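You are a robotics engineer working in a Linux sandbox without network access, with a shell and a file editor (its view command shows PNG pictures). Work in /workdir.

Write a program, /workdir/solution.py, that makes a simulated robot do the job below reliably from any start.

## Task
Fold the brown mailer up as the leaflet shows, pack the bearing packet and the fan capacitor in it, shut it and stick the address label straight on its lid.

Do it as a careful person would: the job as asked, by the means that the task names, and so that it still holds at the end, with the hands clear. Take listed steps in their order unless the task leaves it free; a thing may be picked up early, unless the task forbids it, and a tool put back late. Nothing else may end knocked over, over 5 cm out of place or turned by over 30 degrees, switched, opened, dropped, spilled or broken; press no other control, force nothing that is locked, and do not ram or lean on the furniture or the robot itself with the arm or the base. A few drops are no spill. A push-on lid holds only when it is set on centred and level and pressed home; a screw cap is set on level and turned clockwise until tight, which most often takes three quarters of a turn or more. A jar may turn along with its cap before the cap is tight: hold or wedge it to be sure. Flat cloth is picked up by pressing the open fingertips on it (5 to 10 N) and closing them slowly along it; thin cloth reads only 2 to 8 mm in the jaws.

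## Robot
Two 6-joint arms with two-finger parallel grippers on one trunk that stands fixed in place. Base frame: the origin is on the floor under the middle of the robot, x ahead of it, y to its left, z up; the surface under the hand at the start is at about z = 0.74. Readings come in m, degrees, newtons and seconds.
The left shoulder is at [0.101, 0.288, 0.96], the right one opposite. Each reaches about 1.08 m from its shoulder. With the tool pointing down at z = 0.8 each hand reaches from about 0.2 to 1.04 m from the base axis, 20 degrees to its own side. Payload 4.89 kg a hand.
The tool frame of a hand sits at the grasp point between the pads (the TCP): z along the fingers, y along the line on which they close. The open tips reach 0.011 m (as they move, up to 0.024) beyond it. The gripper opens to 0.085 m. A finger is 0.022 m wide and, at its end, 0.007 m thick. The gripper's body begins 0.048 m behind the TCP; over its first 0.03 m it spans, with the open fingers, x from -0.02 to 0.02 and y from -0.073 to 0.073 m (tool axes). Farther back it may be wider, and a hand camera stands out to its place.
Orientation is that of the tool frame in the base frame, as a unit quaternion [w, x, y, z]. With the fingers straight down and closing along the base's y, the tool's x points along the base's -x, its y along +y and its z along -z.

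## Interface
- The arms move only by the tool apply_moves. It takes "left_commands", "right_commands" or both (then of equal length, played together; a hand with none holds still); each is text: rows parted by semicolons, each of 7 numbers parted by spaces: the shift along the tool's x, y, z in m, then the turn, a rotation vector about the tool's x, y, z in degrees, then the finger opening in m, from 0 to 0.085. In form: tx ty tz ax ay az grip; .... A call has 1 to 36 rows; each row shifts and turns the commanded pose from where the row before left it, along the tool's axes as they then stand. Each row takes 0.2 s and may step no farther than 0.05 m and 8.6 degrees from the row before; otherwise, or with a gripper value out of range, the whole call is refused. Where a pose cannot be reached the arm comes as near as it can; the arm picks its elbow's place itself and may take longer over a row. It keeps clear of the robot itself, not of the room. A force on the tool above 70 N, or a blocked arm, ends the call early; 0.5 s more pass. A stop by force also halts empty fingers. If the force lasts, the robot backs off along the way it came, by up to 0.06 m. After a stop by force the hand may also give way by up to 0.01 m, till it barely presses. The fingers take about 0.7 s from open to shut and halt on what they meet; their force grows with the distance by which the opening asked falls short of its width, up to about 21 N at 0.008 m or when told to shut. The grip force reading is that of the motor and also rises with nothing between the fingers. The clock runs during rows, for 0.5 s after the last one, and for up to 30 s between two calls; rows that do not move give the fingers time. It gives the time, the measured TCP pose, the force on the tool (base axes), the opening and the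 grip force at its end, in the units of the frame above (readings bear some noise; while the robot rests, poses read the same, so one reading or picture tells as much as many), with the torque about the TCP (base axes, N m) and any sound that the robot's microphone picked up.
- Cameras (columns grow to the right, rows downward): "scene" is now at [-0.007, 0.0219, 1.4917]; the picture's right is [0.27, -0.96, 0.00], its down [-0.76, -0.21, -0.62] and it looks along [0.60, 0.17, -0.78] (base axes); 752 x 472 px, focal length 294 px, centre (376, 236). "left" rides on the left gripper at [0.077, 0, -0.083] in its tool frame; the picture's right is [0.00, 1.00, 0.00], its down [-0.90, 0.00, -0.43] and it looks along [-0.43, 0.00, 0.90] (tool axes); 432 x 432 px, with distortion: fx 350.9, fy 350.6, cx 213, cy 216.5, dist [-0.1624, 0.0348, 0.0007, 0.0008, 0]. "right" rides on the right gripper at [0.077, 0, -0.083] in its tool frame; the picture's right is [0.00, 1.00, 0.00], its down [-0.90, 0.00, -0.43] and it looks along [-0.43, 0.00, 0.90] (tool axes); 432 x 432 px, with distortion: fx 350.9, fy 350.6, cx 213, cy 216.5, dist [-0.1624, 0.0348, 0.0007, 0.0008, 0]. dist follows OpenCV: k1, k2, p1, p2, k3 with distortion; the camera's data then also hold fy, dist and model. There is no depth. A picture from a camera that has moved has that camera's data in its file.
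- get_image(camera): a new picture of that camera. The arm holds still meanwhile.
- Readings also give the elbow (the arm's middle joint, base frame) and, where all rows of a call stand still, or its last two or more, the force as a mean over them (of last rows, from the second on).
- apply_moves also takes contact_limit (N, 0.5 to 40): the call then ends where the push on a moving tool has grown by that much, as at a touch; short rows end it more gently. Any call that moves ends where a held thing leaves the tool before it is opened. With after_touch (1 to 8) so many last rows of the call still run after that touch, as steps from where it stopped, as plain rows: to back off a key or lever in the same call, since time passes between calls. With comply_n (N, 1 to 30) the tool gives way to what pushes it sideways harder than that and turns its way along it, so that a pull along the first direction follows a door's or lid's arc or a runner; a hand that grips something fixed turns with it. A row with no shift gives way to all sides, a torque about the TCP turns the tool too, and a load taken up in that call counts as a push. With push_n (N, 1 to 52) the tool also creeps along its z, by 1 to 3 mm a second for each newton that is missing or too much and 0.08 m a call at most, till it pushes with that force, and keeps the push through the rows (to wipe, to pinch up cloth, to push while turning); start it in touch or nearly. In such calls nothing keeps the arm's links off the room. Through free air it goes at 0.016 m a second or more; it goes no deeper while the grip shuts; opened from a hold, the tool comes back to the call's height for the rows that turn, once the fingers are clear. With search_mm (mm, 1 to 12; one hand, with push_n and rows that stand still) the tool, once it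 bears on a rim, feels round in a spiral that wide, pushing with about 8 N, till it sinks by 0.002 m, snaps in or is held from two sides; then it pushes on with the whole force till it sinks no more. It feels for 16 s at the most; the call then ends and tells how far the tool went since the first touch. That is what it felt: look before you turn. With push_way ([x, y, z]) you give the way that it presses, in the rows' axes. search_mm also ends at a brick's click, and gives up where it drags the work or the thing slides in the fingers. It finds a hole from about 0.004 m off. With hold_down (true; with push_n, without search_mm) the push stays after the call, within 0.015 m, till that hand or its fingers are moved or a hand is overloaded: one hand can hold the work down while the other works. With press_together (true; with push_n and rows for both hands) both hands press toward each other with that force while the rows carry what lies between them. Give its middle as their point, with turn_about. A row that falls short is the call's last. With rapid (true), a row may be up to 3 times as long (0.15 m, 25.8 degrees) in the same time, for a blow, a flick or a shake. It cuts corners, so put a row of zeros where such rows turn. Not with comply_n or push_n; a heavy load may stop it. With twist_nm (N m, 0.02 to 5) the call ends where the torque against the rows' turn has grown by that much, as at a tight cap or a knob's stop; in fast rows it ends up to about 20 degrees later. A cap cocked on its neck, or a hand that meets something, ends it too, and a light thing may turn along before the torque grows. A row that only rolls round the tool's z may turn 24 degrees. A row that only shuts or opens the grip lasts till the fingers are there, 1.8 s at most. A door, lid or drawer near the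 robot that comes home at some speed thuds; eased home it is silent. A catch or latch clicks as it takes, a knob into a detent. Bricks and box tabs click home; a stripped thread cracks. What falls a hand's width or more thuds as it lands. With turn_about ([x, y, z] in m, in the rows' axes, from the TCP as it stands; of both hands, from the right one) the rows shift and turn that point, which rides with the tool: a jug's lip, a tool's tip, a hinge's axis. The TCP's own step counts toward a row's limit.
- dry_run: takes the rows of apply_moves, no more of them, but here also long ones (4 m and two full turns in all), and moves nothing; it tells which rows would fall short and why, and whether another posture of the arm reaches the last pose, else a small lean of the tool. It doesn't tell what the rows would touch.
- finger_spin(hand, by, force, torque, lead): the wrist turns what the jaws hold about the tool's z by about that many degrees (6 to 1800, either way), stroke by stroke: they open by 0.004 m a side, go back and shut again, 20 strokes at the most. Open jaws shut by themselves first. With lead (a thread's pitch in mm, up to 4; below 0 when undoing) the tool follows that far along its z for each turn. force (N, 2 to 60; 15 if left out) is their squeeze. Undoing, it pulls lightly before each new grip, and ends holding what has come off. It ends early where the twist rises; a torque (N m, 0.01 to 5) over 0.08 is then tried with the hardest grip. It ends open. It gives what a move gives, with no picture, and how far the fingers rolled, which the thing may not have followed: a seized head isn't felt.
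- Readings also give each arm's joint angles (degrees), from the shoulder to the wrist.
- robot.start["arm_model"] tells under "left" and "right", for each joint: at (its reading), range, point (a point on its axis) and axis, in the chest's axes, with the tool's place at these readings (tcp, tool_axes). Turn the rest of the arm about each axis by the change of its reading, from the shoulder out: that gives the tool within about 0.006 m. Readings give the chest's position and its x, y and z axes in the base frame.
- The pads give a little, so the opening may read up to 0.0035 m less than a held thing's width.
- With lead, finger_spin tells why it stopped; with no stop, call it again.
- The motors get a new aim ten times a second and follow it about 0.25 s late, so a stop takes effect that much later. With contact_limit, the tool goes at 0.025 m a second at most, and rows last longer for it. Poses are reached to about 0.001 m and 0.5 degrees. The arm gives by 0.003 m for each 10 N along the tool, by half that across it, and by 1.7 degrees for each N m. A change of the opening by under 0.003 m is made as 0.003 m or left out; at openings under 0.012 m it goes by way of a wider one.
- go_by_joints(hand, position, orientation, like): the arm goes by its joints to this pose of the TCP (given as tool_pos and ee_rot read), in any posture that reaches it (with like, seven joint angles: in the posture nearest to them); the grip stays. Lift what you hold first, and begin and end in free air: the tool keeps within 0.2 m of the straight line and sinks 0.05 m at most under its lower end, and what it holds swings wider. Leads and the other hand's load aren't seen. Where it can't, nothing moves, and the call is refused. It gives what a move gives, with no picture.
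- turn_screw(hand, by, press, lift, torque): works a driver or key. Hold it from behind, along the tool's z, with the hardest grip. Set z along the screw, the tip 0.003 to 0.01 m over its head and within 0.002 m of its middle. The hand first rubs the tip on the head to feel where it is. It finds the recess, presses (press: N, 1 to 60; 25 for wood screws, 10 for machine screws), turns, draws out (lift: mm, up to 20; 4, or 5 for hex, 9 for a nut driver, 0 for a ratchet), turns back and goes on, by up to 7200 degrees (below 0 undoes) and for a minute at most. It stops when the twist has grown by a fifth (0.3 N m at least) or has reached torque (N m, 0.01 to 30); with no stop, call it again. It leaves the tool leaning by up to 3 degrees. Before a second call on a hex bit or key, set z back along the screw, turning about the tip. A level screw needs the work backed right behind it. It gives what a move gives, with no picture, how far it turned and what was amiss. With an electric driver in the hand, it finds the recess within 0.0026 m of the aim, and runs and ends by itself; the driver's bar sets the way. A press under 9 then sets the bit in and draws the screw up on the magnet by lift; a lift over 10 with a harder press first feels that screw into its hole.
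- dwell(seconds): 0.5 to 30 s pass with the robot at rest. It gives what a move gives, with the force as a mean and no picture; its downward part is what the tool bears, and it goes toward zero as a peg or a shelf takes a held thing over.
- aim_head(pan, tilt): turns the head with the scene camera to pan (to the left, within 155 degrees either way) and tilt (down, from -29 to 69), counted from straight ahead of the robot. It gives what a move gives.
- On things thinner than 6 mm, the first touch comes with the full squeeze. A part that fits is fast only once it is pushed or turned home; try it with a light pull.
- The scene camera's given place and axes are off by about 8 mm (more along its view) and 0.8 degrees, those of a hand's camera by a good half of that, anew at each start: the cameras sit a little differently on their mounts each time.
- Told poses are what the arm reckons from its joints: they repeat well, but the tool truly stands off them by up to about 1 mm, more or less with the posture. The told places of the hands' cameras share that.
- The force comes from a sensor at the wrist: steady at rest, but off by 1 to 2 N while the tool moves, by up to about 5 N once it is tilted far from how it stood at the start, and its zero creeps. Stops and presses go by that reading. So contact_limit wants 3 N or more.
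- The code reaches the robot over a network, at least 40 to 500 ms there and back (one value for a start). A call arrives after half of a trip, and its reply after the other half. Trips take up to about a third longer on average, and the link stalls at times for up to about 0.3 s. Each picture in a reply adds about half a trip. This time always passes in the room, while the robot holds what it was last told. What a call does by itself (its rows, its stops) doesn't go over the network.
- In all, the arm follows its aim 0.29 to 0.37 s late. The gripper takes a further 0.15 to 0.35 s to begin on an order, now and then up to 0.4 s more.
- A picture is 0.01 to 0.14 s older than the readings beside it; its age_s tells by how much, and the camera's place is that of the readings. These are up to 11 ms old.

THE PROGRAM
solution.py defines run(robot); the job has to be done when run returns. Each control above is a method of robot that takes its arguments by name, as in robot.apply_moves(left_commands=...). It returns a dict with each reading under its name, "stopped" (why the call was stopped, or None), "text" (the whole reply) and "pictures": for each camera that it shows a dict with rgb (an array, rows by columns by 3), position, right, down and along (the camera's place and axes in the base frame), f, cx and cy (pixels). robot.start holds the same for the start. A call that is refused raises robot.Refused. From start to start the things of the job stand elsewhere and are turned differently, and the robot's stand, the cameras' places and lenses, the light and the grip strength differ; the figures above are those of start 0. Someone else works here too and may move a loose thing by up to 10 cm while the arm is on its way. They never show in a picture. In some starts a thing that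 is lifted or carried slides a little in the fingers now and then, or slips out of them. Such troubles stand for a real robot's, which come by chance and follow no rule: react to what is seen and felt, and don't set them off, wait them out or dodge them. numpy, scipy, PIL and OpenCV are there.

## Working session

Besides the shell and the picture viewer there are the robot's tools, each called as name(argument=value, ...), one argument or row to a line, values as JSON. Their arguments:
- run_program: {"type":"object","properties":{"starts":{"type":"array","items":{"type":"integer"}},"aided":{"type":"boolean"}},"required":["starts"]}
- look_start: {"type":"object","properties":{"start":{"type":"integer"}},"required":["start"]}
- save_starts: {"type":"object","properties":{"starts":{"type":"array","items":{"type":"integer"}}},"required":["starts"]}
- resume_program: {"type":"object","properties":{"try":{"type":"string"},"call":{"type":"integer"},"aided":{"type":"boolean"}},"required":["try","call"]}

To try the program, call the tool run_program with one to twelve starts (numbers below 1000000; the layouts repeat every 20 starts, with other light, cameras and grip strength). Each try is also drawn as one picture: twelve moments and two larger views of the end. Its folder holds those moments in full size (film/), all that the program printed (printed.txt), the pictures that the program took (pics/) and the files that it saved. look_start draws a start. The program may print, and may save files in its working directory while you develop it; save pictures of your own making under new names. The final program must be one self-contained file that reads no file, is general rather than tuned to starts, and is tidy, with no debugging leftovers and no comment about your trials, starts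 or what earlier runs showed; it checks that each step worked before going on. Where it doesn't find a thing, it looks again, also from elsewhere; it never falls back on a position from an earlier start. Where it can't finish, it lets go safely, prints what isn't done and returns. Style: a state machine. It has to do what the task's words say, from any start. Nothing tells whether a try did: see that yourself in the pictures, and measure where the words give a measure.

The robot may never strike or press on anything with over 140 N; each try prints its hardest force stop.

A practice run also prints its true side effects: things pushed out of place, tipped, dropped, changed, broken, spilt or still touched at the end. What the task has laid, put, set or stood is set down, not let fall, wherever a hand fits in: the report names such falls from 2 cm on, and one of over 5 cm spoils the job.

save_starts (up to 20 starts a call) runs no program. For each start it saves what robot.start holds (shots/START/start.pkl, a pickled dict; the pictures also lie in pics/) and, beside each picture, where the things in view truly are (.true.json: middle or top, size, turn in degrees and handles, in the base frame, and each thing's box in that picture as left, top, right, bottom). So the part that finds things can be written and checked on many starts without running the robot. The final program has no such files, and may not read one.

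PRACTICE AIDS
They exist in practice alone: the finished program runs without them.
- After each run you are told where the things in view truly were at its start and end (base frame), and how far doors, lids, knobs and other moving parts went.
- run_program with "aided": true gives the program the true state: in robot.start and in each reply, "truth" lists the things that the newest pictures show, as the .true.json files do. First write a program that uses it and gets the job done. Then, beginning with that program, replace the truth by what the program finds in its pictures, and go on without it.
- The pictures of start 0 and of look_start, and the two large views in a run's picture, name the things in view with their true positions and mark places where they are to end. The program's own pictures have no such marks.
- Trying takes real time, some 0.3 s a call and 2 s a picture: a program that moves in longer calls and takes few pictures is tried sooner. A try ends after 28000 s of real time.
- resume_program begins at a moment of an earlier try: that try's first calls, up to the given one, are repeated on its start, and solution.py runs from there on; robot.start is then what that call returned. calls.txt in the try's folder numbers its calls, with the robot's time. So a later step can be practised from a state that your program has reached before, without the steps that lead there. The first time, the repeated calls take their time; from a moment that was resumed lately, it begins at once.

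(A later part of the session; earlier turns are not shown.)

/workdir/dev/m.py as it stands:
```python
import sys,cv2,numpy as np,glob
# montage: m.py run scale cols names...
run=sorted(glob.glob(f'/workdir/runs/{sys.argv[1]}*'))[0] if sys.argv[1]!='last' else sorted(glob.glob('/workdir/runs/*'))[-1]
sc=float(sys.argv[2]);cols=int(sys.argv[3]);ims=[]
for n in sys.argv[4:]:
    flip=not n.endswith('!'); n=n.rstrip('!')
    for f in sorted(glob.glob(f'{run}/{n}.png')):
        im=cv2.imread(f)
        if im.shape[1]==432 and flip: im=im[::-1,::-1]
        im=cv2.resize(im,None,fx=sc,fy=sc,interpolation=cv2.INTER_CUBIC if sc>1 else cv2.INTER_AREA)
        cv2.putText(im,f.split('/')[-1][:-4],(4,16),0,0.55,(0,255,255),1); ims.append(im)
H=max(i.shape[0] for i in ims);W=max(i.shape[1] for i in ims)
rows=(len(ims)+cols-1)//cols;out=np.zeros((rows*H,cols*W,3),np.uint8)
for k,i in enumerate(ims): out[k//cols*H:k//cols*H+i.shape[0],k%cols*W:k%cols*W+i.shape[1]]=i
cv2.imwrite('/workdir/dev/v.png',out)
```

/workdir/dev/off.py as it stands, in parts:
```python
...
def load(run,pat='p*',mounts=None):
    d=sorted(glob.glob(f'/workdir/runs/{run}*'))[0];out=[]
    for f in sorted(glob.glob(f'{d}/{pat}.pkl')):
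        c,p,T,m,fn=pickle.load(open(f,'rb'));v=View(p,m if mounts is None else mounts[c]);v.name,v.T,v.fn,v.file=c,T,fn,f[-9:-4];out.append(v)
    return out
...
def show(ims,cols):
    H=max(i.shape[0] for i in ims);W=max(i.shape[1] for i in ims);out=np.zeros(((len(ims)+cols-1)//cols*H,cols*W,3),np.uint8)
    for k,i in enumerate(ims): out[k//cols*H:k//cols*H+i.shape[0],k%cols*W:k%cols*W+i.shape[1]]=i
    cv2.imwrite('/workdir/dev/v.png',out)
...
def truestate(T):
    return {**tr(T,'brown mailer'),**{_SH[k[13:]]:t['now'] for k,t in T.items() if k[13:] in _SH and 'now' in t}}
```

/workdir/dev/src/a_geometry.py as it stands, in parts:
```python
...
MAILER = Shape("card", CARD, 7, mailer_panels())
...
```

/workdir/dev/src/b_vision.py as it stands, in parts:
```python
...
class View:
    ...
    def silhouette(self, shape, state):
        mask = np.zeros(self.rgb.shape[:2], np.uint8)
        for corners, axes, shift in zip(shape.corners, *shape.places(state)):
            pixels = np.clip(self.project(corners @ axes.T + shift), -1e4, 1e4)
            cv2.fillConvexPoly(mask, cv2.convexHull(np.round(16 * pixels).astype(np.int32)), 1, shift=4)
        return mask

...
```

run_program(
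  starts=[8,10,11,12,13,14],
  aided=true,
)

```text
start 8: the program ran to its end; ended at 1012 s after 470 calls; force stops 0; side effects: none; picture: runs/069_start8/film.png
truly, at the start (base frame, m): brown mailer middle [0.635, 0.062, 0.741], turned -103.0 degrees; bearing packet middle [0.93, 0.15, 0.749], turned -27.0 degrees; brown mailer inside top [0.638, 0.062, 0.743], turned -103.0 degrees; fan capacitor middle [0.868, 0.31, 0.749], turned -43.0 degrees; address label middle [0.825, -0.233, 0.81], turned -87.0 degrees; brown mailer left inner wall middle [0.679, 0.257, 0.741], turned to 0.0 degrees (shut 90.0, open 0.0); brown mailer right inner wall middle [0.59, -0.132, 0.741], turned to 0.0 degrees (shut 90.0, open 0.0); brown mailer left wall top middle [0.671, 0.223, 0.741], turned to 0.0 degrees (shut 90.0, open 0.0); brown mailer right wall top middle [0.598, -0.098, 0.741], turned to 0.0 degrees (shut 90.0, open 0.0); brown mailer right back ear middle [0.697, -0.077, 0.741], turned to 0.0 degrees (shut 90.0, open 0.0); brown mailer right outer wall middle [0.606, -0.064, 0.741], turned to 0.0 degrees (shut 90.0, open 0.0); brown mailer left outer wall middle [0.664, 0.189, 0.741], turned to 0.0 degrees (shut 90.0, open 0.0); brown mailer left back ear middle [0.751, 0.161, 0.741], turned to 0.0 degrees (shut 90.0, open 0.0); brown mailer right lid wing middle [0.791, -0.086, 0.741], turned to 0.0 degrees (shut 90.0, open 0.0); brown mailer left front ear middle [0.572, 0.202, 0.741], turned to -0.0 degrees (shut 90.0, open 0.0); label feeder middle [0.88, -0.23, 0.792], turned -87.0 degrees
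truly, at the end (base frame, m): address label middle [0.593, 0.065, 0.804], turned -91.0 degrees; brown mailer left wall top middle [0.591, 0.184, 0.805], turned to 83.1 degrees (shut 90.0, open 0.0); brown mailer left outer wall middle [0.591, 0.187, 0.773], turned to 89.6 degrees (shut 90.0, open 0.0); brown mailer left inner wall middle [0.591, 0.18, 0.774], turned to 96.2 degrees (shut 90.0, open 0.0); brown mailer left lid wing middle [0.592, 0.176, 0.779], turned to 89.0 degrees (shut 90.0, open 0.0)
truly, parts that move: brown mailer left inner wall turns from 90 (shut) to 0 (open) degrees: 0 at the start, 0 to 100.6 on the way, 96.2 at the end; brown mailer right inner wall turns from 90 (shut) to 0 (open) degrees: 0 at the start, 0 to 99.3 on the way, 96.7 at the end; brown mailer left wall top turns from 90 (shut) to 0 (open) degrees: 0 at the start, 0 to 97.7 on the way, 83.1 at the end; brown mailer right wall top turns from 90 (shut) to 0 (open) degrees: 0 at the start, 0 to 98.6 on the way, 82.6 at the end; brown mailer right back ear turns from 90 (shut) to 0 (open) degrees: 0 at the start, -27.8 to 144.7 on the way, 89.5 at the end; brown mailer right outer wall turns from 90 (shut) to 0 (open) degrees: 0 at the start, -0.2 to 90 on the way, 89.6 at the end; brown mailer left outer wall turns from 90 (shut) to 0 (open) degrees: 0 at the start, 0 to 90.4 on the way, 89.6 at the end; brown mailer left back ear turns from 90 (shut) to 0 (open) degrees: 0 at the start, -27.8 to 144.6 on the way, 89.6 at the end
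bring_to_edge: the fan capacitor is not where it was
pack: the fan capacitor is not where it was
press_label: the label is not on the lid
peel_label: the label is not to be seen
peel_label: the label is not to be seen
peel_label: the label is not to be seen
peel_label: the label is not to be seen
peel_label: the label is not to be seen
Gave up at 'peel_label'. Not done: labelling.

start 10: the program ran to its end; ended at 833 s after 377 calls; force stops 0; side effects: none; picture: runs/069_start10/film.png
truly, at the start (base frame, m): brown mailer middle [0.713, 0.056, 0.741], turned -124.0 degrees; bearing packet middle [0.62, 0.395, 0.749], turned 1.0 degrees; brown mailer inside top [0.717, 0.054, 0.743], turned -124.0 degrees; fan capacitor middle [0.784, 0.376, 0.749], turned 58.0 degrees; address label middle [0.882, -0.254, 0.81], turned -64.0 degrees; brown mailer right inner wall middle [0.601, -0.108, 0.741], turned to 0.0 degrees (shut 90.0, open 0.0); brown mailer right wall top middle [0.62, -0.08, 0.741], turned to 0.0 degrees (shut 90.0, open 0.0); brown mailer right outer wall middle [0.64, -0.051, 0.741], turned to 0.0 degrees (shut 90.0, open 0.0); brown mailer right front ear middle [0.569, 0.007, 0.741], turned to -0.0 degrees (shut 90.0, open 0.0); brown mailer right back ear middle [0.72, -0.097, 0.741], turned to 0.0 degrees (shut 90.0, open 0.0); brown mailer right lid wing middle [0.804, -0.14, 0.741], turned to 0.0 degrees (shut 90.0, open 0.0); brown mailer front wall middle [0.637, 0.108, 0.741], turned to 0.0 degrees (shut 90.0, open 0.0); brown mailer back wall middle [0.79, 0.004, 0.741], turned to -0.0 degrees (shut 90.0, open 0.0); brown mailer left front ear middle [0.707, 0.209, 0.741], turned to -0.0 degrees (shut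 90.0, open 0.0); brown mailer lid middle [0.866, -0.048, 0.741], turned to -0.0 degrees (shut 90.0, open 0.0); brown mailer left inner wall middle [0.826, 0.221, 0.741], turned to 0.0 degrees (shut 90.0, open 0.0)
truly, at the end (base frame, m): address label middle [0.64, 0.065, 0.804], turned -91.0 degrees; brown mailer left wall top middle [0.639, 0.182, 0.805], turned to 82.5 degrees (shut 90.0, open 0.0)
truly, parts that move: brown mailer right inner wall turns from 90 (shut) to 0 (open) degrees: 0 at the start, 0 to 99.2 on the way, 96.8 at the end; brown mailer right wall top turns from 90 (shut) to 0 (open) degrees: 0 at the start, 0 to 98.8 on the way, 82.5 at the end; brown mailer right outer wall turns from 90 (shut) to 0 (open) degrees: 0 at the start, -0.2 to 90.1 on the way, 89.6 at the end; brown mailer right front ear turns from 90 (shut) to 0 (open) degrees: -0 at the start, -30.2 to 144.5 on the way, 89.5 at the end; brown mailer right back ear turns from 90 (shut) to 0 (open) degrees: 0 at the start, -35.4 to 143.7 on the way, 89.6 at the end; brown mailer right lid wing turns from 90 (shut) to 0 (open) degrees: 0 at the start, 0 to 94.7 on the way, 89 at the end; brown mailer front wall turns from 90 (shut) to 0 (open) degrees: 0 at the start, -1.2 to 147.5 on the way, 89.3 at the end; brown mailer back wall turns from 90 (shut) to 0 (open) degrees: -0 at the start, -0.5 to 150 on the way, 91 at the end

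start 11: the program ran to its end; ended at 785 s after 377 calls; force stops 0; side effects: none; picture: runs/069_start11/film.png
truly, at the start (base frame, m): brown mailer middle [0.603, 0.013, 0.741], turned -73.0 degrees; bearing packet middle [0.604, 0.372, 0.749], turned -109.0 degrees; brown mailer inside top [0.606, 0.014, 0.743], turned -73.0 degrees; fan capacitor middle [0.642, 0.256, 0.749], turned -84.0 degrees; address label middle [0.807, -0.191, 0.81], turned -68.0 degrees; brown mailer right front ear middle [0.55, -0.13, 0.741], turned to -0.0 degrees (shut 90.0, open 0.0); brown mailer right outer wall middle [0.64, -0.112, 0.741], turned to 0.0 degrees (shut 90.0, open 0.0); brown mailer right wall top middle [0.65, -0.145, 0.741], turned to 0.0 degrees (shut 90.0, open 0.0); brown mailer right inner wall middle [0.659, -0.178, 0.741], turned to 0.0 degrees (shut 90.0, open 0.0); brown mailer front wall middle [0.514, -0.013, 0.741], turned to 0.0 degrees (shut 90.0, open 0.0); brown mailer left lid wing middle [0.749, 0.172, 0.741], turned to 0.0 degrees (shut 90.0, open 0.0); brown mailer left inner wall middle [0.546, 0.204, 0.741], turned to 0.0 degrees (shut 90.0, open 0.0); brown mailer left back ear middle [0.656, 0.156, 0.741], turned to 0.0 degrees (shut 90.0, open 0.0); brown mailer right back ear middle [0.725, -0.078, 0.741], turned to 0.0 degrees (shut 90.0, open 0.0); brown mailer left wall top middle [0.556, 0.171, 0.741], turned to 0.0 degrees (shut 90.0, open 0.0); brown mailer left outer wall middle [0.566, 0.138, 0.741], turned to 0.0 degrees (shut 90.0, open 0.0)
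truly, at the end (base frame, m): address label middle [0.562, 0.062, 0.804], turned -91.0 degrees; brown mailer left wall top middle [0.554, 0.18, 0.805], turned to 82.3 degrees (shut 90.0, open 0.0); brown mailer left outer wall middle [0.555, 0.183, 0.773], turned to 89.6 degrees (shut 90.0, open 0.0); brown mailer left inner wall middle [0.554, 0.176, 0.774], turned to 97.0 degrees (shut 90.0, open 0.0); brown mailer left lid wing middle [0.555, 0.172, 0.779], turned to 89.0 degrees (shut 90.0, open 0.0)
truly, parts that move: brown mailer right front ear turns from 90 (shut) to 0 (open) degrees: -0 at the start, -39.2 to 143.1 on the way, 89.5 at the end; brown mailer right outer wall turns from 90 (shut) to 0 (open) degrees: 0 at the start, -0.2 to 90.4 on the way, 89.6 at the end; brown mailer right wall top turns from 90 (shut) to 0 (open) degrees: 0 at the start, 0 to 99.6 on the way, 83 at the end; brown mailer right inner wall turns from 90 (shut) to 0 (open) degrees: 0 at the start, 0 to 99.8 on the way, 96.3 at the end; brown mailer front wall turns from 90 (shut) to 0 (open) degrees: 0 at the start, -1.5 to 149.6 on the way, 89.3 at the end; brown mailer left lid wing turns from 90 (shut) to 0 (open) degrees: 0 at the start, 0 to 94.3 on the way, 89 at the end; brown mailer left inner wall turns from 90 (shut) to 0 (open) degrees: 0 at the start, 0 to 101.5 on the way, 97 at the end; brown mailer left back ear turns from 90 (shut) to 0 (open) degrees: 0 at the start, -27.8 to 143.8 on the way, 89.6 at the end

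start 12: the program ran to its end; ended at 856 s after 414 calls; force stops 1, the hardest at 70 N; side effects: none; picture: runs/069_start12/film.png
truly, at the start (base frame, m): brown mailer middle [0.654, 0.074, 0.741], turned 127.0 degrees; bearing packet middle [0.764, 0.315, 0.749], turned 51.0 degrees; brown mailer inside top [0.651, 0.072, 0.743], turned 127.0 degrees; fan capacitor middle [0.621, 0.412, 0.749], turned -149.0 degrees; address label middle [0.601, -0.286, 0.81], turned -82.0 degrees; brown mailer right front ear middle [0.655, 0.227, 0.741], turned to -0.0 degrees (shut 90.0, open 0.0); brown mailer right inner wall middle [0.535, 0.234, 0.741], turned to 0.0 degrees (shut 90.0, open 0.0); brown mailer right wall top middle [0.556, 0.206, 0.741], turned to 0.0 degrees (shut 90.0, open 0.0); brown mailer right outer wall middle [0.577, 0.178, 0.741], turned to 0.0 degrees (shut 90.0, open 0.0); brown mailer left lid wing middle [0.571, -0.125, 0.741], turned to 0.0 degrees (shut 90.0, open 0.0); brown mailer lid middle [0.506, -0.036, 0.741], turned to -0.0 degrees (shut 90.0, open 0.0); brown mailer left back ear middle [0.654, -0.079, 0.741], turned to 0.0 degrees (shut 90.0, open 0.0); brown mailer back wall middle [0.579, 0.018, 0.741], turned to -0.0 degrees (shut 90.0, open 0.0); brown mailer tuck flap middle [0.436, -0.089, 0.741], turned to -0.0 degrees (shut 90.0, open 0.0); label feeder middle [0.656, -0.278, 0.792], turned -82.0 degrees; brown mailer front wall middle [0.729, 0.129, 0.741], turned to 0.0 degrees (shut 90.0, open 0.0)
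truly, at the end (base frame, m): address label middle [0.546, 0.059, 0.804], turned -90.0 degrees; label feeder middle [0.656, -0.278, 0.792], turned -82.0 degrees; brown mailer left wall top middle [0.549, 0.178, 0.805], turned to 83.2 degrees (shut 90.0, open 0.0); brown mailer left outer wall middle [0.549, 0.182, 0.773], turned to 89.6 degrees (shut 90.0, open 0.0); brown mailer left inner wall middle [0.549, 0.175, 0.774], turned to 96.1 degrees (shut 90.0, open 0.0); brown mailer left lid wing middle [0.549, 0.171, 0.779], turned to 89.0 degrees (shut 90.0, open 0.0)
truly, parts that move: brown mailer right front ear turns from 90 (shut) to 0 (open) degrees: -0 at the start, -37.3 to 145.1 on the way, 89.5 at the end; brown mailer right inner wall turns from 90 (shut) to 0 (open) degrees: 0 at the start, -0.1 to 108.1 on the way, 96.4 at the end; brown mailer right wall top turns from 90 (shut) to 0 (open) degrees: 0 at the start, 0 to 98.7 on the way, 82.9 at the end; brown mailer right outer wall turns from 90 (shut) to 0 (open) degrees: 0 at the start, -0.2 to 90.2 on the way, 89.6 at the end; brown mailer left lid wing turns from 90 (shut) to 0 (open) degrees: 0 at the start, 0 to 93.5 on the way, 89 at the end; brown mailer lid turns from 90 (shut) to 0 (open) degrees: -0 at the start, -0 to 91.2 on the way, 91.2 at the end; brown mailer left back ear turns from 90 (shut) to 0 (open) degrees: 0 at the start, -32.2 to 144.9 on the way, 89.6 at the end; brown mailer back wall turns from 90 (shut) to 0 (open) degrees: -0 at the start, -0.5 to 149.2 on the way, 91 at the end

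start 13: the program ran to its end; ended at 915 s after 397 calls; force stops 0; side effects: none; picture: runs/069_start13/film.png
truly, at the start (base frame, m): brown mailer middle [0.624, 0.017, 0.741], turned -64.0 degrees; bearing packet middle [0.633, 0.322, 0.749], turned -167.0 degrees; brown mailer inside top [0.628, 0.019, 0.743], turned -64.0 degrees; fan capacitor middle [0.78, 0.321, 0.749], turned 145.0 degrees; address label middle [0.737, -0.273, 0.81], turned -60.0 degrees; label feeder middle [0.785, -0.245, 0.792], turned -60.0 degrees; brown mailer right front ear middle [0.595, -0.133, 0.741], turned to -0.0 degrees (shut 90.0, open 0.0); brown mailer right inner wall middle [0.711, -0.162, 0.741], turned to 0.0 degrees (shut 90.0, open 0.0); brown mailer right wall top middle [0.696, -0.131, 0.741], turned to 0.0 degrees (shut 90.0, open 0.0); brown mailer right outer wall middle [0.681, -0.1, 0.741], turned to 0.0 degrees (shut 90.0, open 0.0); brown mailer left inner wall middle [0.538, 0.197, 0.741], turned to 0.0 degrees (shut 90.0, open 0.0); brown mailer left wall top middle [0.553, 0.166, 0.741], turned to 0.0 degrees (shut 90.0, open 0.0); brown mailer left outer wall middle [0.568, 0.134, 0.741], turned to 0.0 degrees (shut 90.0, open 0.0); brown mailer left front ear middle [0.488, 0.088, 0.741], turned to -0.0 degrees (shut 90.0, open 0.0); brown mailer right back ear middle [0.76, -0.053, 0.741], turned to 0.0 degrees (shut 90.0, open 0.0); brown mailer left back ear middle [0.654, 0.167, 0.741], turned to 0.0 degrees (shut 90.0, open 0.0)
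truly, at the end (base frame, m): address label middle [0.611, 0.083, 0.805], turned -88.0 degrees; brown mailer left wall top middle [0.591, 0.187, 0.805], turned to 82.0 degrees (shut 90.0, open 0.0); brown mailer left outer wall middle [0.591, 0.19, 0.773], turned to 89.6 degrees (shut 90.0, open 0.0); brown mailer left inner wall middle [0.591, 0.183, 0.774], turned to 97.3 degrees (shut 90.0, open 0.0); brown mailer left lid wing middle [0.591, 0.179, 0.779], turned to 89.0 degrees (shut 90.0, open 0.0)
truly, parts that move: brown mailer right front ear turns from 90 (shut) to 0 (open) degrees: -0 at the start, -32.5 to 143.1 on the way, 89.5 at the end; brown mailer right inner wall turns from 90 (shut) to 0 (open) degrees: 0 at the start, 0 to 100.4 on the way, 96.8 at the end; brown mailer right wall top turns from 90 (shut) to 0 (open) degrees: 0 at the start, 0 to 98.8 on the way, 82.5 at the end; brown mailer right outer wall turns from 90 (shut) to 0 (open) degrees: 0 at the start, -0.2 to 90 on the way, 89.6 at the end; brown mailer left inner wall turns from 90 (shut) to 0 (open) degrees: 0 at the start, 0 to 99.6 on the way, 97.3 at the end; brown mailer left wall top turns from 90 (shut) to 0 (open) degrees: 0 at the start, 0 to 97.3 on the way, 82 at the end; brown mailer left outer wall turns from 90 (shut) to 0 (open) degrees: 0 at the start, 0 to 90.4 on the way, 89.6 at the end; brown mailer left front ear turns from 90 (shut) to 0 (open) degrees: -0 at the start, -32.5 to 144.5 on the way, 89.5 at the end

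start 14: the program ran to its end; ended at 893 s after 449 calls; force stops 0; side effects: none; picture: runs/069_start14/film.png
truly, at the start (base frame, m): brown mailer middle [0.699, -0.147, 0.741], turned 73.0 degrees; bearing packet middle [0.567, 0.123, 0.749], turned 88.0 degrees; brown mailer inside top [0.696, -0.146, 0.743], turned 73.0 degrees; fan capacitor middle [0.724, 0.217, 0.749], turned -34.0 degrees; address label middle [0.809, -0.424, 0.81], turned -83.0 degrees; brown mailer right lid wing middle [0.554, 0.012, 0.741], turned to 0.0 degrees (shut 90.0, open 0.0); brown mailer right back ear middle [0.647, -0.004, 0.741], turned to 0.0 degrees (shut 90.0, open 0.0); brown mailer right inner wall middle [0.757, 0.043, 0.741], turned to 0.0 degrees (shut 90.0, open 0.0); brown mailer left inner wall middle [0.642, -0.338, 0.741], turned to 0.0 degrees (shut 90.0, open 0.0); brown mailer left wall top middle [0.652, -0.305, 0.741], turned to 0.0 degrees (shut 90.0, open 0.0); brown mailer right wall top middle [0.747, 0.011, 0.741], turned to 0.0 degrees (shut 90.0, open 0.0); brown mailer left outer wall middle [0.662, -0.272, 0.741], turned to 0.0 degrees (shut 90.0, open 0.0); brown mailer left back ear middle [0.576, -0.238, 0.741], turned to 0.0 degrees (shut 90.0, open 0.0); brown mailer right outer wall middle [0.737, -0.023, 0.741], turned to 0.0 degrees (shut 90.0, open 0.0); brown mailer left front ear middle [0.752, -0.291, 0.741], turned to -0.0 degrees (shut 90.0, open 0.0); brown mailer left lid wing middle [0.49, -0.199, 0.741], turned to 0.0 degrees (shut 90.0, open 0.0)
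truly, at the end (base frame, m): address label middle [0.549, 0.072, 0.804], turned -91.0 degrees; brown mailer left wall top middle [0.556, 0.188, 0.805], turned to 82.3 degrees (shut 90.0, open 0.0); brown mailer left outer wall middle [0.556, 0.191, 0.773], turned to 89.6 degrees (shut 90.0, open 0.0); brown mailer left inner wall middle [0.556, 0.184, 0.774], turned to 97.0 degrees (shut 90.0, open 0.0); brown mailer left lid wing middle [0.557, 0.18, 0.779], turned to 89.0 degrees (shut 90.0, open 0.0)
truly, parts that move: brown mailer right lid wing turns from 90 (shut) to 0 (open) degrees: 0 at the start, 0 to 95 on the way, 89 at the end; brown mailer right back ear turns from 90 (shut) to 0 (open) degrees: 0 at the start, -28.3 to 146.2 on the way, 89.5 at the end; brown mailer right inner wall turns from 90 (shut) to 0 (open) degrees: 0 at the start, 0 to 99.6 on the way, 95.5 at the end; brown mailer left inner wall turns from 90 (shut) to 0 (open) degrees: 0 at the start, 0 to 102 on the way, 97 at the end; brown mailer left wall top turns from 90 (shut) to 0 (open) degrees: 0 at the start, 0 to 92.8 on the way, 82.3 at the end; brown mailer right wall top turns from 90 (shut) to 0 (open) degrees: 0 at the start, 0 to 99.7 on the way, 83.8 at the end; brown mailer left outer wall turns from 90 (shut) to 0 (open) degrees: 0 at the start, 0 to 90.2 on the way, 89.6 at the end; brown mailer left back ear turns from 90 (shut) to 0 (open) degrees: 0 at the start, -28.3 to 144 on the way, 89.6 at the end
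pack: stopped in row 7 (right hand): the force on the tool changed by as much as was asked; the commanded pose now lies on the row's line, as far along as the tool got
```

```bash
cd /workdir; dev/r
```

```text
== 069_start10
   SEEN stuck label 2.1,-20.6,0.3 true -1.0,-22.0,-1.0
   SEEN stuck label 2.5,-21.0,0.8 true 0.0,-22.0,-1.0
bring_to_edge x2, fold_ears x2, fold_side_wall x2, pack x3, END done  {} calls 377 pics 91
== 069_start11
   SEEN stuck label 9.4,-21.5,-0.1 true 8.0,-23.0,-1.0
   SEEN stuck label 9.6,-21.7,0.1 true 8.0,-23.0,-1.0
bring_to_edge x2, fold_ears x2, fold_side_wall x2, pack x3, END done  {} calls 377 pics 91
== 069_start12
   SEEN stuck label -1.4,-21.4,-0.8 true -4.0,-25.0,0.0
   SEEN stuck label -1.4,-22.5,0.5 true -4.0,-25.0,0.0
#64 [89] slide:1089 l:-83.7,157.7,-0.6 F=-1,1,0 r:81.7,-152.7,0.3 F=-1,1,2 STOP stopped in row 3 (right hand): the force on the tool passed its limit  | mailer@536,83,1,-117,0
bring_to_edge x3, fold_ears x2, fold_side_wall x2, pack x3, END done  {} calls 414 pics 97
== 069_start13
   SEEN stuck label 21.3,-6.6,2.8 true 20.0,-9.0,2.0
   SEEN stuck label 21.7,-6.5,2.6 true 20.0,-9.0,2.0
bring_to_edge x3, fold_ears x2, fold_side_wall x2, pack x3, END done  {} calls 397 pics 98
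== 069_start14
TROUBLE pack stopped in row 7 (right hand): the force on the tool changed by as much as was asked; the commanded pose now lies on the row's line, as far along as the tool
   SEEN stuck label -4.4,-21.5,0.7 true -6.6,-21.1,0.0
   SEEN stuck label -4.4,-21.5,1.0 true -6.6,-21.1,0.0
bring_to_edge x4, fold_ears x2, fold_side_wall x2, pack x4, END done  {'pack': 1} calls 449 pics 109
== 069_start8
TROUBLE bring_to_edge the fan capacitor is not where it was
TROUBLE pack the fan capacitor is not where it was
TROUBLE press_label the label is not on the lid
#397 [885] look_for_label:954 SHORT right hand out of reach, approached as far as the arm can: row 4 (row 4: joint 3 at its end (1 is
TROUBLE peel_label the label is not to be seen
#400 [888] loosen:842 SHORT right hand out of reach, approached as far as the arm can: row 2 (
TROUBLE peel_label the label is not to be seen
bring_to_edge x4, fold_ears x2, fold_side_wall x2, pack x4, peel_label x5, END peel_label  {'bring_to_edge': 1, 'pack': 1, 'press_label': 1, 'peel_label': 5} calls 470 pics 149
```

```bash
cd /workdir; dev/l 'SEEN (look|pick|held)|TROUBLE' 069_start8 | cut -c1-150 | head -22; grep -B8 "TROUBLE press_label" runs/069_start8/log.txt | cut -c1-150; grep -B5 "TROUBLE bring_to\|TROUBLE pack" runs/069_start8/log.txt | grep pic; grep -n "LABEL" dev/src/a_geometry.py; dev/l 'SEEN held' 069 | cut -c1-100
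```

```text
== 069_start8
   SEEN look_closely fan capacitor 853.0,302.8,20.4 err -15.0,-7.2,-26.6
TROUBLE bring_to_edge the fan capacitor is not where it was
   SEEN look_closely fan capacitor 864.2,306.9,136.8 err -3.8,-3.1,-0.2
   SEEN pick fan capacitor 866.6,305.1,136.4 
   SEEN look_closely bearing packet 930.0,148.9,62.6 err -0.0,-1.1,-0.4
   SEEN pick bearing packet 929.4,148.6,62.7 
   SEEN look_closely bearing packet 623.9,388.0,-0.5 err -0.1,-2.0,-0.5
   SEEN pick bearing packet 624.1,386.4,-0.3 
   SEEN look_closely fan capacitor 758.8,387.5,89.9 err -4.2,-1.5,-0.1
   SEEN pick fan capacitor 757.7,386.8,89.3 
   SEEN look_closely fan capacitor 615.8,634.6,40.0 err 35.8,603.6,40.0
TROUBLE pack the fan capacitor is not where it was
   SEEN held label (np.float64(-0.37065793359568744), array([1.86440634, 0.70475848, 0.        ]))
TROUBLE press_label the label is not on the lid
TROUBLE peel_label the label is not to be seen
TROUBLE peel_label the label is not to be seen
TROUBLE peel_label the label is not to be seen
TROUBLE peel_label the label is not to be seen
TROUBLE peel_label the label is not to be seen
#376 [845] lay_label:1607 l:25.2,-21.5,97.1 F=0,-1,-1
#377 [851] stand_aside:882 r:-111.7,-606.1,289.7 F=-1,1,-0 w=84.9
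STATE press_label call 377
#378 [855] view_mailer:892 l:13.8,169.1,313.2 F=0,-1,-0 w=84.9 r:15.6,-169.5,312.9 F=-2,1,0 w=84.9
#379 [855] view_mailer:893 pic scene
#380 [855] view_mailer:893 pic left
#381 [855] view_mailer:893 pic right
   SEEN agree=0.81 depth=87.9 y=86 yaw=0.6 err -1.7,-2.6,-0.4 eLF=82/90 eLB=86/90 wL=85/89 Ro=92/90 wR=81/89
TROUBLE press_label the label is not on the lid
#21 [30] survey_site:965 pic right
#23 [35] look_closely:1354 pic left
#291 [647] find_good:933 pic scene
#293 [650] look_closely:1354 pic left
103:LABEL_FREE, LABEL_DROOP = 71.0, 37.0
174:LABEL = Shape("white", 0.2, 4, {"label": Panel(rectangle(90, 60))})
175:STUCK_LABEL = Shape("white on card", 0.2, 4, LABEL.panels)
176:HELD_LABEL = Shape("white on card", 0.2, 4, {
178:    "label": Panel(symmetric([(0, 30), (LABEL_FREE, 30)]), "pinch", np.zeros(3), UP)}, sides=3)
== 069_start10
   SEEN held label (np.float64(-1.0872684190094657), array([ 0.7146281 , -3.21742381,  0.        ]))
== 069_start11
   SEEN held label (np.float64(-0.8583394778120299), array([-7.54309241, -0.65032021,  0.        ]))
== 069_start12
   SEEN held label (np.float64(-13.682671956755401), array([5.09767511, 1.66175985, 0.        ]))
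== 069_start13
   SEEN held label (np.float64(2.11309999794043), array([-18.22149388, -13.97127594,   0.        ]))
== 069_start14
   SEEN held label (np.float64(0.18705389550875368), array([8.57688603, 0.12620781, 0.        ]))
== 069_start8
   SEEN held label (np.float64(-0.37065793359568744), array([1.86440634, 0.70475848, 0.        ]))
```

```bash
cd /workdir; cat dev/src/b_vision.py; cat dev/off.py
```

```text
# ---------------------------------------------------------------- vision

Colour = namedtuple("Colour", "contrast inside outside")
Outline = namedtuple("Outline", "owners points pixels normals")


class View:
    """One picture, freed of its distortion.

    `mount` holds the camera's shift and turn off its told place, and last the pixels by
    which its blur widens the card.
    """

    def __init__(self, picture, mount):
        self.mount = mount
        self.origin = 1000 * np.array(picture["position"], float)
        self.axes = np.array([picture["right"], picture["down"], picture["along"]], float)
        self.focal = vec(picture["f"], picture.get("fy", picture["f"]))
        self.centre = vec(picture["cx"], picture["cy"])
        self.rgb = np.asarray(picture["rgb"], np.float32)
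        if "dist" in picture:
            self.undistort(np.array(picture["dist"], float))
        self.size = np.array(self.rgb.shape[1::-1])

    def undistort(self, coefficients, border=30):
        def matrix():
            return np.array([[self.focal[0], 0, self.centre[0]], [0, self.focal[1], self.centre[1]], [0, 0, 1]])

        before = matrix()
        self.centre = self.centre + border
        size = tuple(length + 2 * border for length in self.rgb.shape[1::-1])
        maps = cv2.initUndistortRectifyMap(before, coefficients, None, matrix(), size, cv2.CV_32FC1)
        self.rgb = cv2.remap(self.rgb, *maps, cv2.INTER_LINEAR)

    def project(self, points):
        seen = ((points - self.origin) @ self.axes.T - self.mount[:3]) @ rotation(self.mount[3:6])
        return self.centre + self.focal * seen[..., :2] / np.maximum(seen[..., 2:], 1)

    @staticmethod
    def sample(image, pixels):
        pixels = np.clip(pixels, -1e4, 1e4).astype(np.float32)
        return cv2.remap(image.astype(np.float32, copy=False), pixels[..., 0], pixels[..., 1], cv2.INTER_LINEAR)

    @cached_property
    def colours(self):
        """For each colour: a picture that steps down at a thing's edge, and what counts as in and out."""
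        smooth = cv2.GaussianBlur(self.rgb, (0, 0), 0.8)
        red, green, blue = np.moveaxis(smooth + 8, -1, 0)
        warmth, blueness, redness = np.log(red / blue), np.log(blue / green), np.log(red / green)
        bluish = (warmth < -0.25) & (blueness > 0.07)
        if bluish.sum() < 500:
            bluish = warmth <= np.percentile(warmth, 2)
        table_warmth, table_blueness, level = (np.median(part[bluish]) for part in (warmth, blueness, blue))
        warmth = warmth - (table_warmth + 0.6) / 2
        brightness = np.maximum(red, blue) / level
        whiteness = np.minimum(red, blue) / level
        cool = (warmth < -0.12) & (brightness > 0.2)
        greenish = (redness < -0.05) & (brightness > 0.2)
        table = (warmth < -0.25) & (blueness > table_blueness - 0.14) & (brightness > 0.25)
        card = (warmth > 0.17) & (redness < 0.45) & (brightness > 0.25)
        shaded_card = (warmth > 0.4) & (redness < 0.45)
        white = (whiteness > 0.75) & (np.abs(warmth) < 0.3)
        warm = (red - np.exp(table_warmth) * blue) / level
        tint = (blue - green) / (level * (1 - np.exp(-table_blueness)))
        return {
            "table": Colour(tint / 2, table & (tint > 0.55), ~card & (tint < 0.55)),
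            "ground": Colour(tint / 2, table & (np.log(red / blue) < table_warmth + 0.25), ~table),
            "card": Colour(warm, card & ~greenish, cool | greenish),
            "red": Colour(warm, (redness > 0.6) & (warmth > 0.5), table | card | shaded_card),
            "black": Colour(-brightness - 2 * np.maximum(red - blue, 0) / level,
                            (brightness < 0.55) & (np.abs(warmth + 0.1) < 0.3), table | card | shaded_card),
            "white": Colour(whiteness, white, ~white & (cool | (brightness < 0.5)) & ~card),
            "white on card": Colour(whiteness, white & ~card, card | table),
        }

    def silhouette(self, shape, state):
        mask = np.zeros(self.rgb.shape[:2], np.uint8)
        for corners, axes, shift in zip(shape.corners, *shape.places(state)):
            pixels = np.clip(self.project(corners @ axes.T + shift), -1e4, 1e4)
            cv2.fillConvexPoly(mask, cv2.convexHull(np.round(16 * pixels).astype(np.int32)), 1, shift=4)
        return mask

    def outline(self, shape, state, margin=2.5):
        """The points of the shape that lie on its outline in this picture, with their outward normals."""
        mask = self.silhouette(shape, state)

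        def pixels_of(points):
            return self.project(shape.place(state, shape.owners, points))

        middle = pixels_of(shape.points)
        heading = pixels_of(shape.points + shape.headings) - middle
        normals = heading[:, ::-1] * (1, -1) / (np.linalg.norm(heading, axis=1, keepdims=True) + 1e-9)
        half = UP * shape.thickness / 2
        upward = np.where(np.sum((pixels_of(shape.points + half) - middle) * normals, axis=1) > 0, 1, -1)
        parts = []
        for sign in (1, -1):
            points = shape.points + sign * upward[:, None] * half
            pixels = pixels_of(points)
            across = pixels[:, None] + vec(-1, margin, 2 * margin)[:, None] * sign * normals[:, None]
            covered = self.sample(mask, across)
            keep = (covered[:, 0] > 0.5) & (covered[:, 1:].max(axis=1) < 0.5)
            keep &= np.all((pixels > 6) & (pixels < self.size - 6), axis=1)
            keep &= self.sample(self.rgb[..., 2], across).min(axis=1) > 0
            parts.append((shape.owners[keep], points[keep], pixels[keep], sign * normals[keep]))
        return Outline(*(np.concatenate(column) for column in zip(*parts)))

    def edges(self, colour, pixels, normals, reach):
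        """How far out along each normal the colour ends; nan where it does not."""
        if not len(pixels):
            return np.zeros(0)
        offsets = np.arange(-reach - 2.5, reach + 2.6, 0.5)
        across = pixels[:, None] + offsets[:, None] * normals[:, None]
        contrast, inside, outside = (self.sample(image, across) for image in self.colours[colour])
        step = contrast[:, 3:-7] - contrast[:, 7:-3]
        offsets = offsets[5:-5]
        before, peak, after = step[:, :-2], step[:, 1:-1], step[:, 2:]
        valid = (inside[:, 1:-11] > 0.4) & (outside[:, 11:-1] > 0.4)
        valid &= (peak >= before) & (peak > after) & (peak > 0.05)
        score = valid * peak / (1 + (2 * offsets[1:-1] / reach) ** 2)
        best = np.arange(len(score)), score.argmax(axis=1)
        bend = np.minimum(before[best] - 2 * peak[best] + after[best], -1e-6)
        found = offsets[1:-1][best[1]] + 0.25 * (before[best] - after[best]) / bend
        return np.where(valid[best], found, np.nan)


def search(shape, views, state, shifts, turns, blur):
    """The best match of the shape's outline among the given shifts and turns of a state."""
    frame = Frame.of(state)
    scores = np.zeros((len(turns), len(shifts)))
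    moves = np.column_stack([shifts, np.zeros(len(shifts))])[:, None]
    for view in views:
        outline = view.outline(shape, state)
        if not len(outline.pixels):
            continue
        pick = slice(None, None, len(outline.pixels) // 100 + 1)
        points = shape.place(state, outline.owners[pick], outline.points[pick])
        outward = outline.normals[pick] @ view.axes[:2]
        rays = points - view.origin
        if shape.thickness < blur and np.ptp(points[:, 2]) < blur:
            outward = outward - rays * outward[:, 2:] / rays[:, 2:]
        outward *= blur / np.linalg.norm(outward, axis=1, keepdims=True)
        _, inside, outside = view.colours[shape.colour]
        for index, turn in enumerate(turns):
            inner, outer = (
                view.project((points + sign * outward - frame.origin) @ rotation(UP * turn).T + frame.origin + moves)
                for sign in (-1, 1))
            scores[index] += np.mean(view.sample(inside, inner) * view.sample(outside, outer), axis=1)
    turn, shift = np.unravel_index(scores.argmax(), scores.shape)
    return {**state, "x": state["x"] + shifts[shift][0], "y": state["y"] + shifts[shift][1],
            "yaw": wrap(state["yaw"] + turns[turn])}


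def spot(shape, views, table):
    """The state of the patch on the table that is most like a small shape, or None if there is none."""
    cell = 4.0
    u, v = np.meshgrid(np.arange(-40, 620, cell), np.arange(-800, 800, cell), indexing="ij")
    points = table.point(np.stack([u, v, np.full_like(u, shape.thickness / 2)], axis=-1))
    corner = np.abs(shape.corners[0][0, :2])
    radii = cell * np.hypot(*np.mgrid[-25:26, -25:26])
    core = radii <= corner.min()
    ring = np.abs(radii - np.linalg.norm(corner) - 16) < 7
    scores = []
    for view in views:
        inside, outside = (cv2.filter2D(view.sample(image, view.project(points)), -1, kernel / kernel.sum())
                           for image, kernel in zip(view.colours[shape.colour][1:], (core, ring)))
        scores.append(inside * outside ** 4 * (u > 0))
    scores = np.array(scores)
    if scores.max() < 0.12:
        return None
    best = np.unravel_index(scores.argmax(), scores.shape)
    state = table.state(u[best[1:]], v[best[1:]])
    return search(shape, [views[best[0]]], state, grid(12, 12, 3), np.arange(0, 180, 10), 5)


def grid(half_x, half_y, step):
    return np.array(list(itertools.product(np.arange(-half_x, half_x + 1, step),
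                                           np.arange(-half_y, half_y + 1, step))), float)


def fit(shape, views, state, spreads, reaches=(10, 6, 4, 3, 3), mounts=()):
    """Lays the shape's outline on the edges in the views, and returns the state that does so.

    `spreads` tells which values of the state are free and how far they may be off.
    `mounts` lists cameras' mounts, each with such spreads; they are corrected in place.
    """
    state = dict(state)
    slots = [(state, name, spread) for name, spread in spreads.items()]
    slots += [(mount, index, spread) for mount, errors in mounts for index, spread in enumerate(errors)]
    for name in spreads:
        state.setdefault(name, 0.0)
    prior = np.array([holder[key] for holder, key, _ in slots], float)
    scale = np.array([spread for _, _, spread in slots], float)
    for reach in reaches:
        matches = []
        for view in views:
            outline = view.outline(shape, state)
            found = view.edges(shape.colour, outline.pixels, outline.normals, reach)
            keep = ~np.isnan(found)
            matches.append((view, Outline(*(column[keep] for column in outline)), found[keep]))

        def misses():
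            return np.concatenate([
                np.sum((view.project(shape.place(state, outline.owners, outline.points)) - outline.pixels)
                       * outline.normals, axis=1) + view.mount[6] * (shape is MAILER) - found
                for view, outline, found in matches])

        miss = misses()
        slopes = np.zeros((len(miss), len(slots)))
        for column, (holder, key, _) in enumerate(slots):
            holder[key] += 0.01
            slopes[:, column] = (misses() - miss) / 0.01
            holder[key] -= 0.01
        strayed = np.array([holder[key] for holder, key, _ in slots]) - prior
        change = np.zeros(len(slots))
        for width in (reach / 2, reach / 3, reach / 4, reach / 4):
            weighted = slopes.T / (1 + ((miss + slopes @ change) / width) ** 2) ** 2 / 4
            change = -np.linalg.solve(weighted @ slopes + np.diag(scale ** -2), weighted @ miss + strayed / scale ** 2)
        for (holder, key, _), amount in zip(slots, change):
            holder[key] += amount
    return state


def agreement(shape, views, state, tolerance=1.5):
    """The share of the shape's outline that lies on edges in the views."""
    hits = []
    for view in views:
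        outline = view.outline(shape, state)
        hits.extend(np.abs(view.edges(shape.colour, outline.pixels, outline.normals, 3)) < tolerance)
    return sum(hits) / max(len(hits), 20)


def coverage(shape, views, state):
    """How many more pixels within the shape's outline have its colour than have not."""
    return sum(np.sum(2 * view.colours[shape.colour].inside[view.silhouette(shape, state) > 0] - 1) for view in views)
import glob,pickle,sys,time
import os
if os.path.exists("/workdir/dev/v.png"): os.remove("/workdir/dev/v.png")
exec(''.join(open(f).read() for f in sorted(glob.glob('/workdir/dev/src/*.py'))))
np.set_printoptions(precision=1,suppress=True,linewidth=170)
def load(run,pat='p*',mounts=None):
    d=sorted(glob.glob(f'/workdir/runs/{run}*'))[0];out=[]
    for f in sorted(glob.glob(f'{d}/{pat}.pkl')):
        c,p,T,m,fn=pickle.load(open(f,'rb'));v=View(p,m if mounts is None else mounts[c]);v.name,v.T,v.fn,v.file=c,T,fn,f[-9:-4];out.append(v)
    return out
def tr(T,n):
    t=T[n];return dict(x=1000*t['centre'][0],y=1000*t['centre'][1],yaw=t['yaw']+(90 if n=='brown mailer' else 0))
def calib(views,mounts):
    st=search(MAILER,views[:1],{"x":650,"y":0,"yaw":0},grid(300,450,25),np.arange(0,360,10),18)
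    st=search(MAILER,views[:1],st,grid(24,24,6),np.arange(-9,10,3),7)
    return fit(MAILER,views,st,PLACE_SPREAD,(30,20,12,8,5,4,3,3),[(m,SCENE_CAMERA_ERROR if c=='scene' else HAND_CAMERA_ERROR) for c,m in mounts.items()])
def fresh(): return {c:np.zeros(7) for c in('scene','left','right')}
def ortho(v,fr,ur,vr,z,res):
    U,V=np.meshgrid(np.arange(ur[1],ur[0],-res),np.arange(vr[1],vr[0],-res),indexing='ij')
    m=v.project(fr.point(np.stack([U,V,0*U+z],-1))).astype(np.float32)
    return cv2.remap(v.rgb,m[...,0],m[...,1],cv2.INTER_CUBIC).clip(0,255).astype(np.uint8)[:,:,::-1].copy()
def draw(v,shape,st,sc=2,reach=3):
    im=cv2.resize(v.rgb.clip(0,255).astype(np.uint8)[:,:,::-1],None,fx=sc,fy=sc,interpolation=cv2.INTER_CUBIC)
    o=v.outline(shape,st);e=v.edges(shape.colour,o.pixels,o.normals,reach)
    for p,x in zip(o.pixels,e): cv2.circle(im,tuple(int(k) for k in (p+.5)*sc),1,(0,0,255) if np.isnan(x) else (0,255,0) if abs(x)<1.5 else (0,255,255),-1)
    return im if v.name=='scene' else im[::-1,::-1].copy()
def show(ims,cols):
    H=max(i.shape[0] for i in ims);W=max(i.shape[1] for i in ims);out=np.zeros(((len(ims)+cols-1)//cols*H,cols*W,3),np.uint8)
    for k,i in enumerate(ims): out[k//cols*H:k//cols*H+i.shape[0],k%cols*W:k%cols*W+i.shape[1]]=i
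    cv2.imwrite('/workdir/dev/v.png',out)
_SH={'front wall':'front','back wall':'back','lid':'lid','tuck flap':'tuck'}
for _s,_n in((1,'left'),(-1,'right')): _SH.update({_n+' outer wall':('outer',_s),_n+' wall top':('top',_s),_n+' inner wall':('inner',_s),_n+' front ear':('front ear',_s),_n+' back ear':('back ear',_s),_n+' lid wing':('wing',_s)})
def truestate(T):
    return {**tr(T,'brown mailer'),**{_SH[k[13:]]:t['now'] for k,t in T.items() if k[13:] in _SH and 'now' in t}}
```

```bash
cd /workdir; ls runs/069_start13/p*.png | tail -14 | xargs -n1 basename | tr '\n' ' '; grep -B3 "SEEN held" runs/069_start13/log.txt | cut -c1-120; python3 dev/m.py 069_start8 0.8 3 p0023 p0292 p0293 p0380 p0381 2>&1 | tail -1; ls runs/069_start8/p029*.png
```

```text
p0332.png p0335.png p0340.png p0342.png p0344.png p0352.png p0353.png p0354.png p0388.png p0389.png p0390.png p0392.png p0393.png p0394.png #343 [801] look_at_held_label:1569 l:15.3,72.5,245.4 F=1,0,1 w=84.9 r:-14.5,-21.1,129.8 F=0,0,1
#344 [801] look_at_held_label:1571 pic left
   SEEN agree=0.60 depth=87.6 y=89 yaw=-0.2 err -1.9,-2.6,-0.2 eLF=85/90 eLB=87/90 wL=84/89 Ri=101/97
   SEEN held label (np.float64(2.11309999794043), array([-18.22149388, -13.97127594,   0.        ]))
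runs/069_start8/p0291.png
runs/069_start8/p0293.png
runs/069_start8/p0298.png
runs/069_start8/p0299.png
```

```bash
cd /workdir; python3 - <<'E'
exec(open('dev/off.py').read())
L=lambda r,p:load(r,p)[0]
def im(v):
    i=v.rgb.clip(0,255).astype(np.uint8)[:,:,::-1]
    return cv2.resize(i,(492,309)) if v.name=='scene' else i[::-1,::-1]
vs=[L('069_start8',p) for p in('p0023','p0291','p0293','p0380','p0381')]+[L('069_start13','p0344')]
show([im(v) for v in vs],3)
E
```

```text
(no output)
```

View /workdir/dev/v.png

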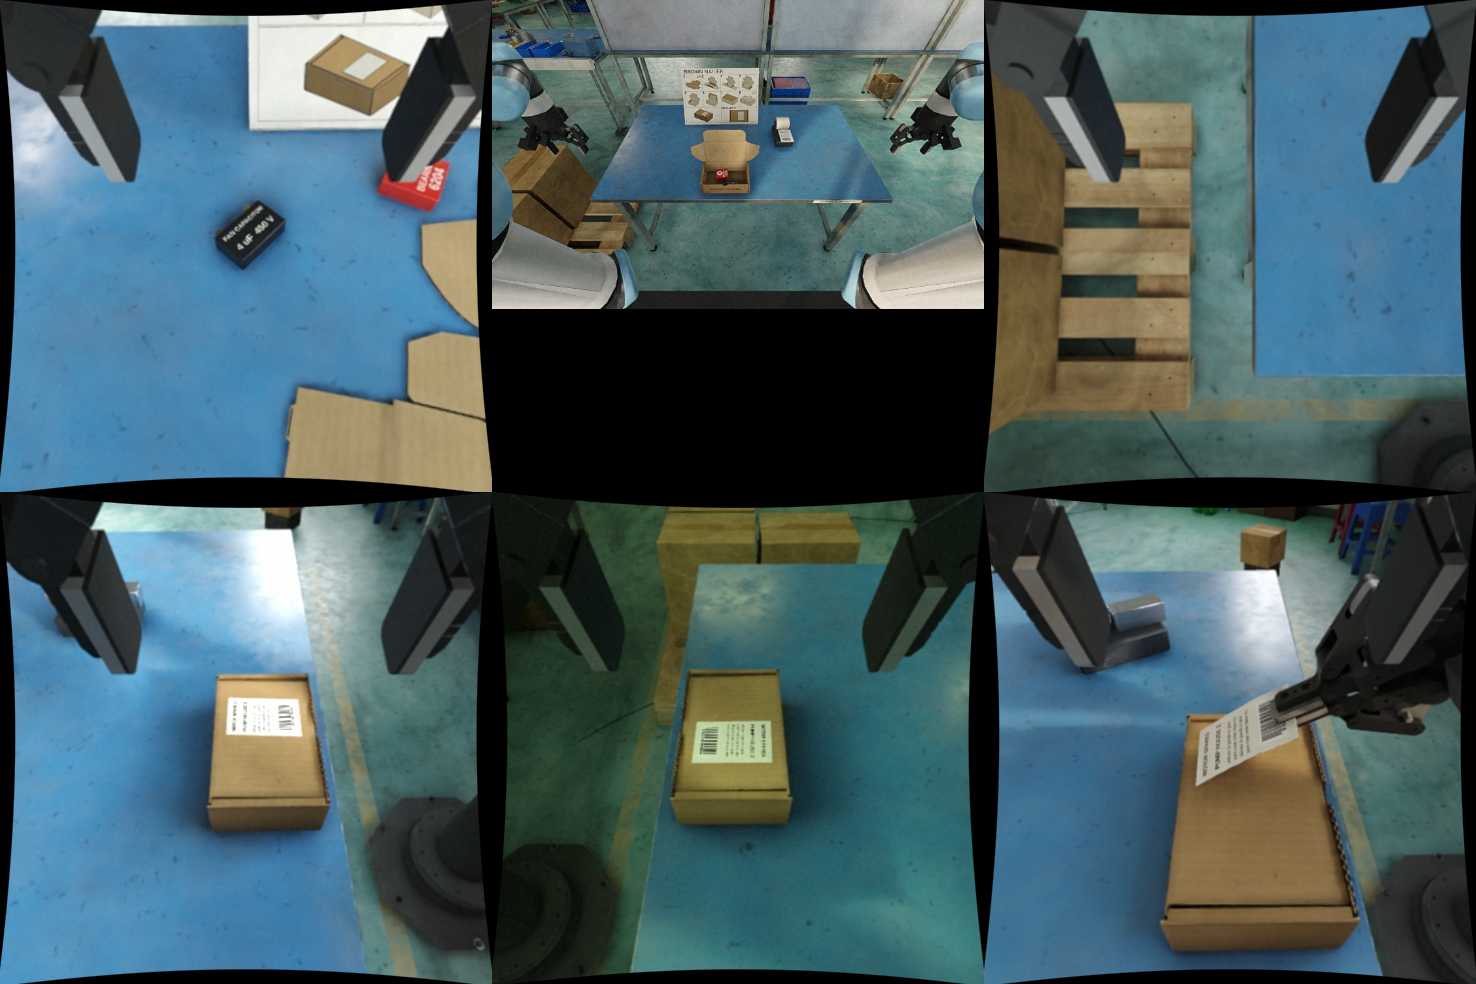

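```bash
cd /workdir; cat > /tmp/col.py <<'E'
exec(open('/workdir/dev/off.py').read())
def med(v,mask): 
    m=cv2.erode(mask.astype(np.uint8),np.ones((5,5),np.uint8))>0
    m&=v.rgb.min(-1)>0
    return np.median(v.rgb[m],0) if m.sum()>30 else None
for run in sys.argv[1:]:
  vs=load(run)
  for cam in('left','right','scene'):
    out=[]
    for v in [v for v in vs if v.name==cam][1::4]:
        if 'brown mailer' not in v.T: continue
        st=truestate(v.T);s=v.silhouette(MAILER,st)
        ring=(cv2.dilate(s,np.ones((61,61),np.uint8))>0)&~(s>0)&(v.rgb[...,2]>v.rgb[...,0])
        c,t=med(v,s),med(v,ring)
        if c is not None and t is not None: out.append('%3.0f,%3.0f,%3.0f/%3.0f,%3.0f,%3.0f'%(*c,*t))
    print(run,cam[0],' | '.join(out[:7]))
E
python3 /tmp/col.py 069_start8 069_start13 069_start11
```

```text
069_start8 l 170,150,110/ 74,131,172 | 173,154,112/ 74,135,177 | 171,152,110/ 72,133,171 | 151,125, 82/ 84,133,161 | 113, 82, 47/ 96,144,171 | 109, 73, 48/ 89,141,175 | 102, 74, 50/ 93,152,185
069_start8 r 127,122, 68/ 64,115,121 | 120,110, 56/ 53,102, 92 |  91, 80, 37/ 45, 93, 90 | 102, 87, 42/ 56,110,109 |  51, 47, 24/ 32, 71, 81 |  59, 55, 28/ 32, 71, 81 |  50, 47, 22/ 30, 69, 78
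069_start8 s 130,108, 72/ 62,102,122 | 130,109, 72/ 61,102,122 | 135,110, 73/ 60, 97,109 | 147,124, 84/ 57, 98,112 | 143,120, 82/ 53, 94,117 | 143,120, 81/ 52, 94,117 | 143,120, 81/ 51, 93,115
069_start13 l 146,125, 89/ 70,111,141 | 140,121, 86/ 65,109,141 | 141,120, 85/ 85,127,152 | 122, 98, 64/ 79,118,138 |  89, 64, 40/ 75,113,132 |  61, 45, 39/ 62, 97,128 | 132,106, 68/ 56, 94,120
069_start13 r 156,129, 89/ 73,111,137 | 155,128, 88/ 69,116,144 | 144,114, 75/ 78,111,121 |  98, 70, 50/ 92,118,118 | 105, 73, 44/ 81,116,130 | 146,117, 76/ 54, 91,110 | 166,135, 89/ 61,103,123
069_start13 s 135,112, 78/ 82,112,122 | 132,108, 75/ 83,117,133 | 126,100, 68/ 81,112,119 | 133,108, 75/ 81,113,119 |  86, 64, 49/ 78,113,126 |  93, 67, 45/ 81,113,124 | 129,103, 68/ 69,105,124
069_start11 l 138,118, 85/ 64,108,138 | 124,105, 76/ 61,100,126 | 125,107, 77/ 71,103,119 |  87, 67, 42/ 79,107,125 |  77, 53, 33/ 72,103,123 | 130,106, 71/ 62, 97,119 | 143,118, 80/ 68,106,130
069_start11 r 115,100, 73/ 51, 88,117 | 118,102, 75/ 56, 94,121 | 105, 90, 65/ 52, 88,106 |  71, 55, 35/ 50, 84,103 |  46, 31, 28/ 49, 84,113 |  59, 47, 32/ 30, 56, 80 | 114, 94, 65/ 48, 83,110
069_start11 s 136,108, 75/ 62, 99,121 | 133,105, 73/ 66, 98,113 | 125, 97, 66/ 63, 98,114 |  90, 67, 45/ 88,109,111 | 125, 97, 67/ 59, 95,118 | 126, 98, 69/ 60, 97,117 | 130, 99, 64/ 60, 98,121
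```

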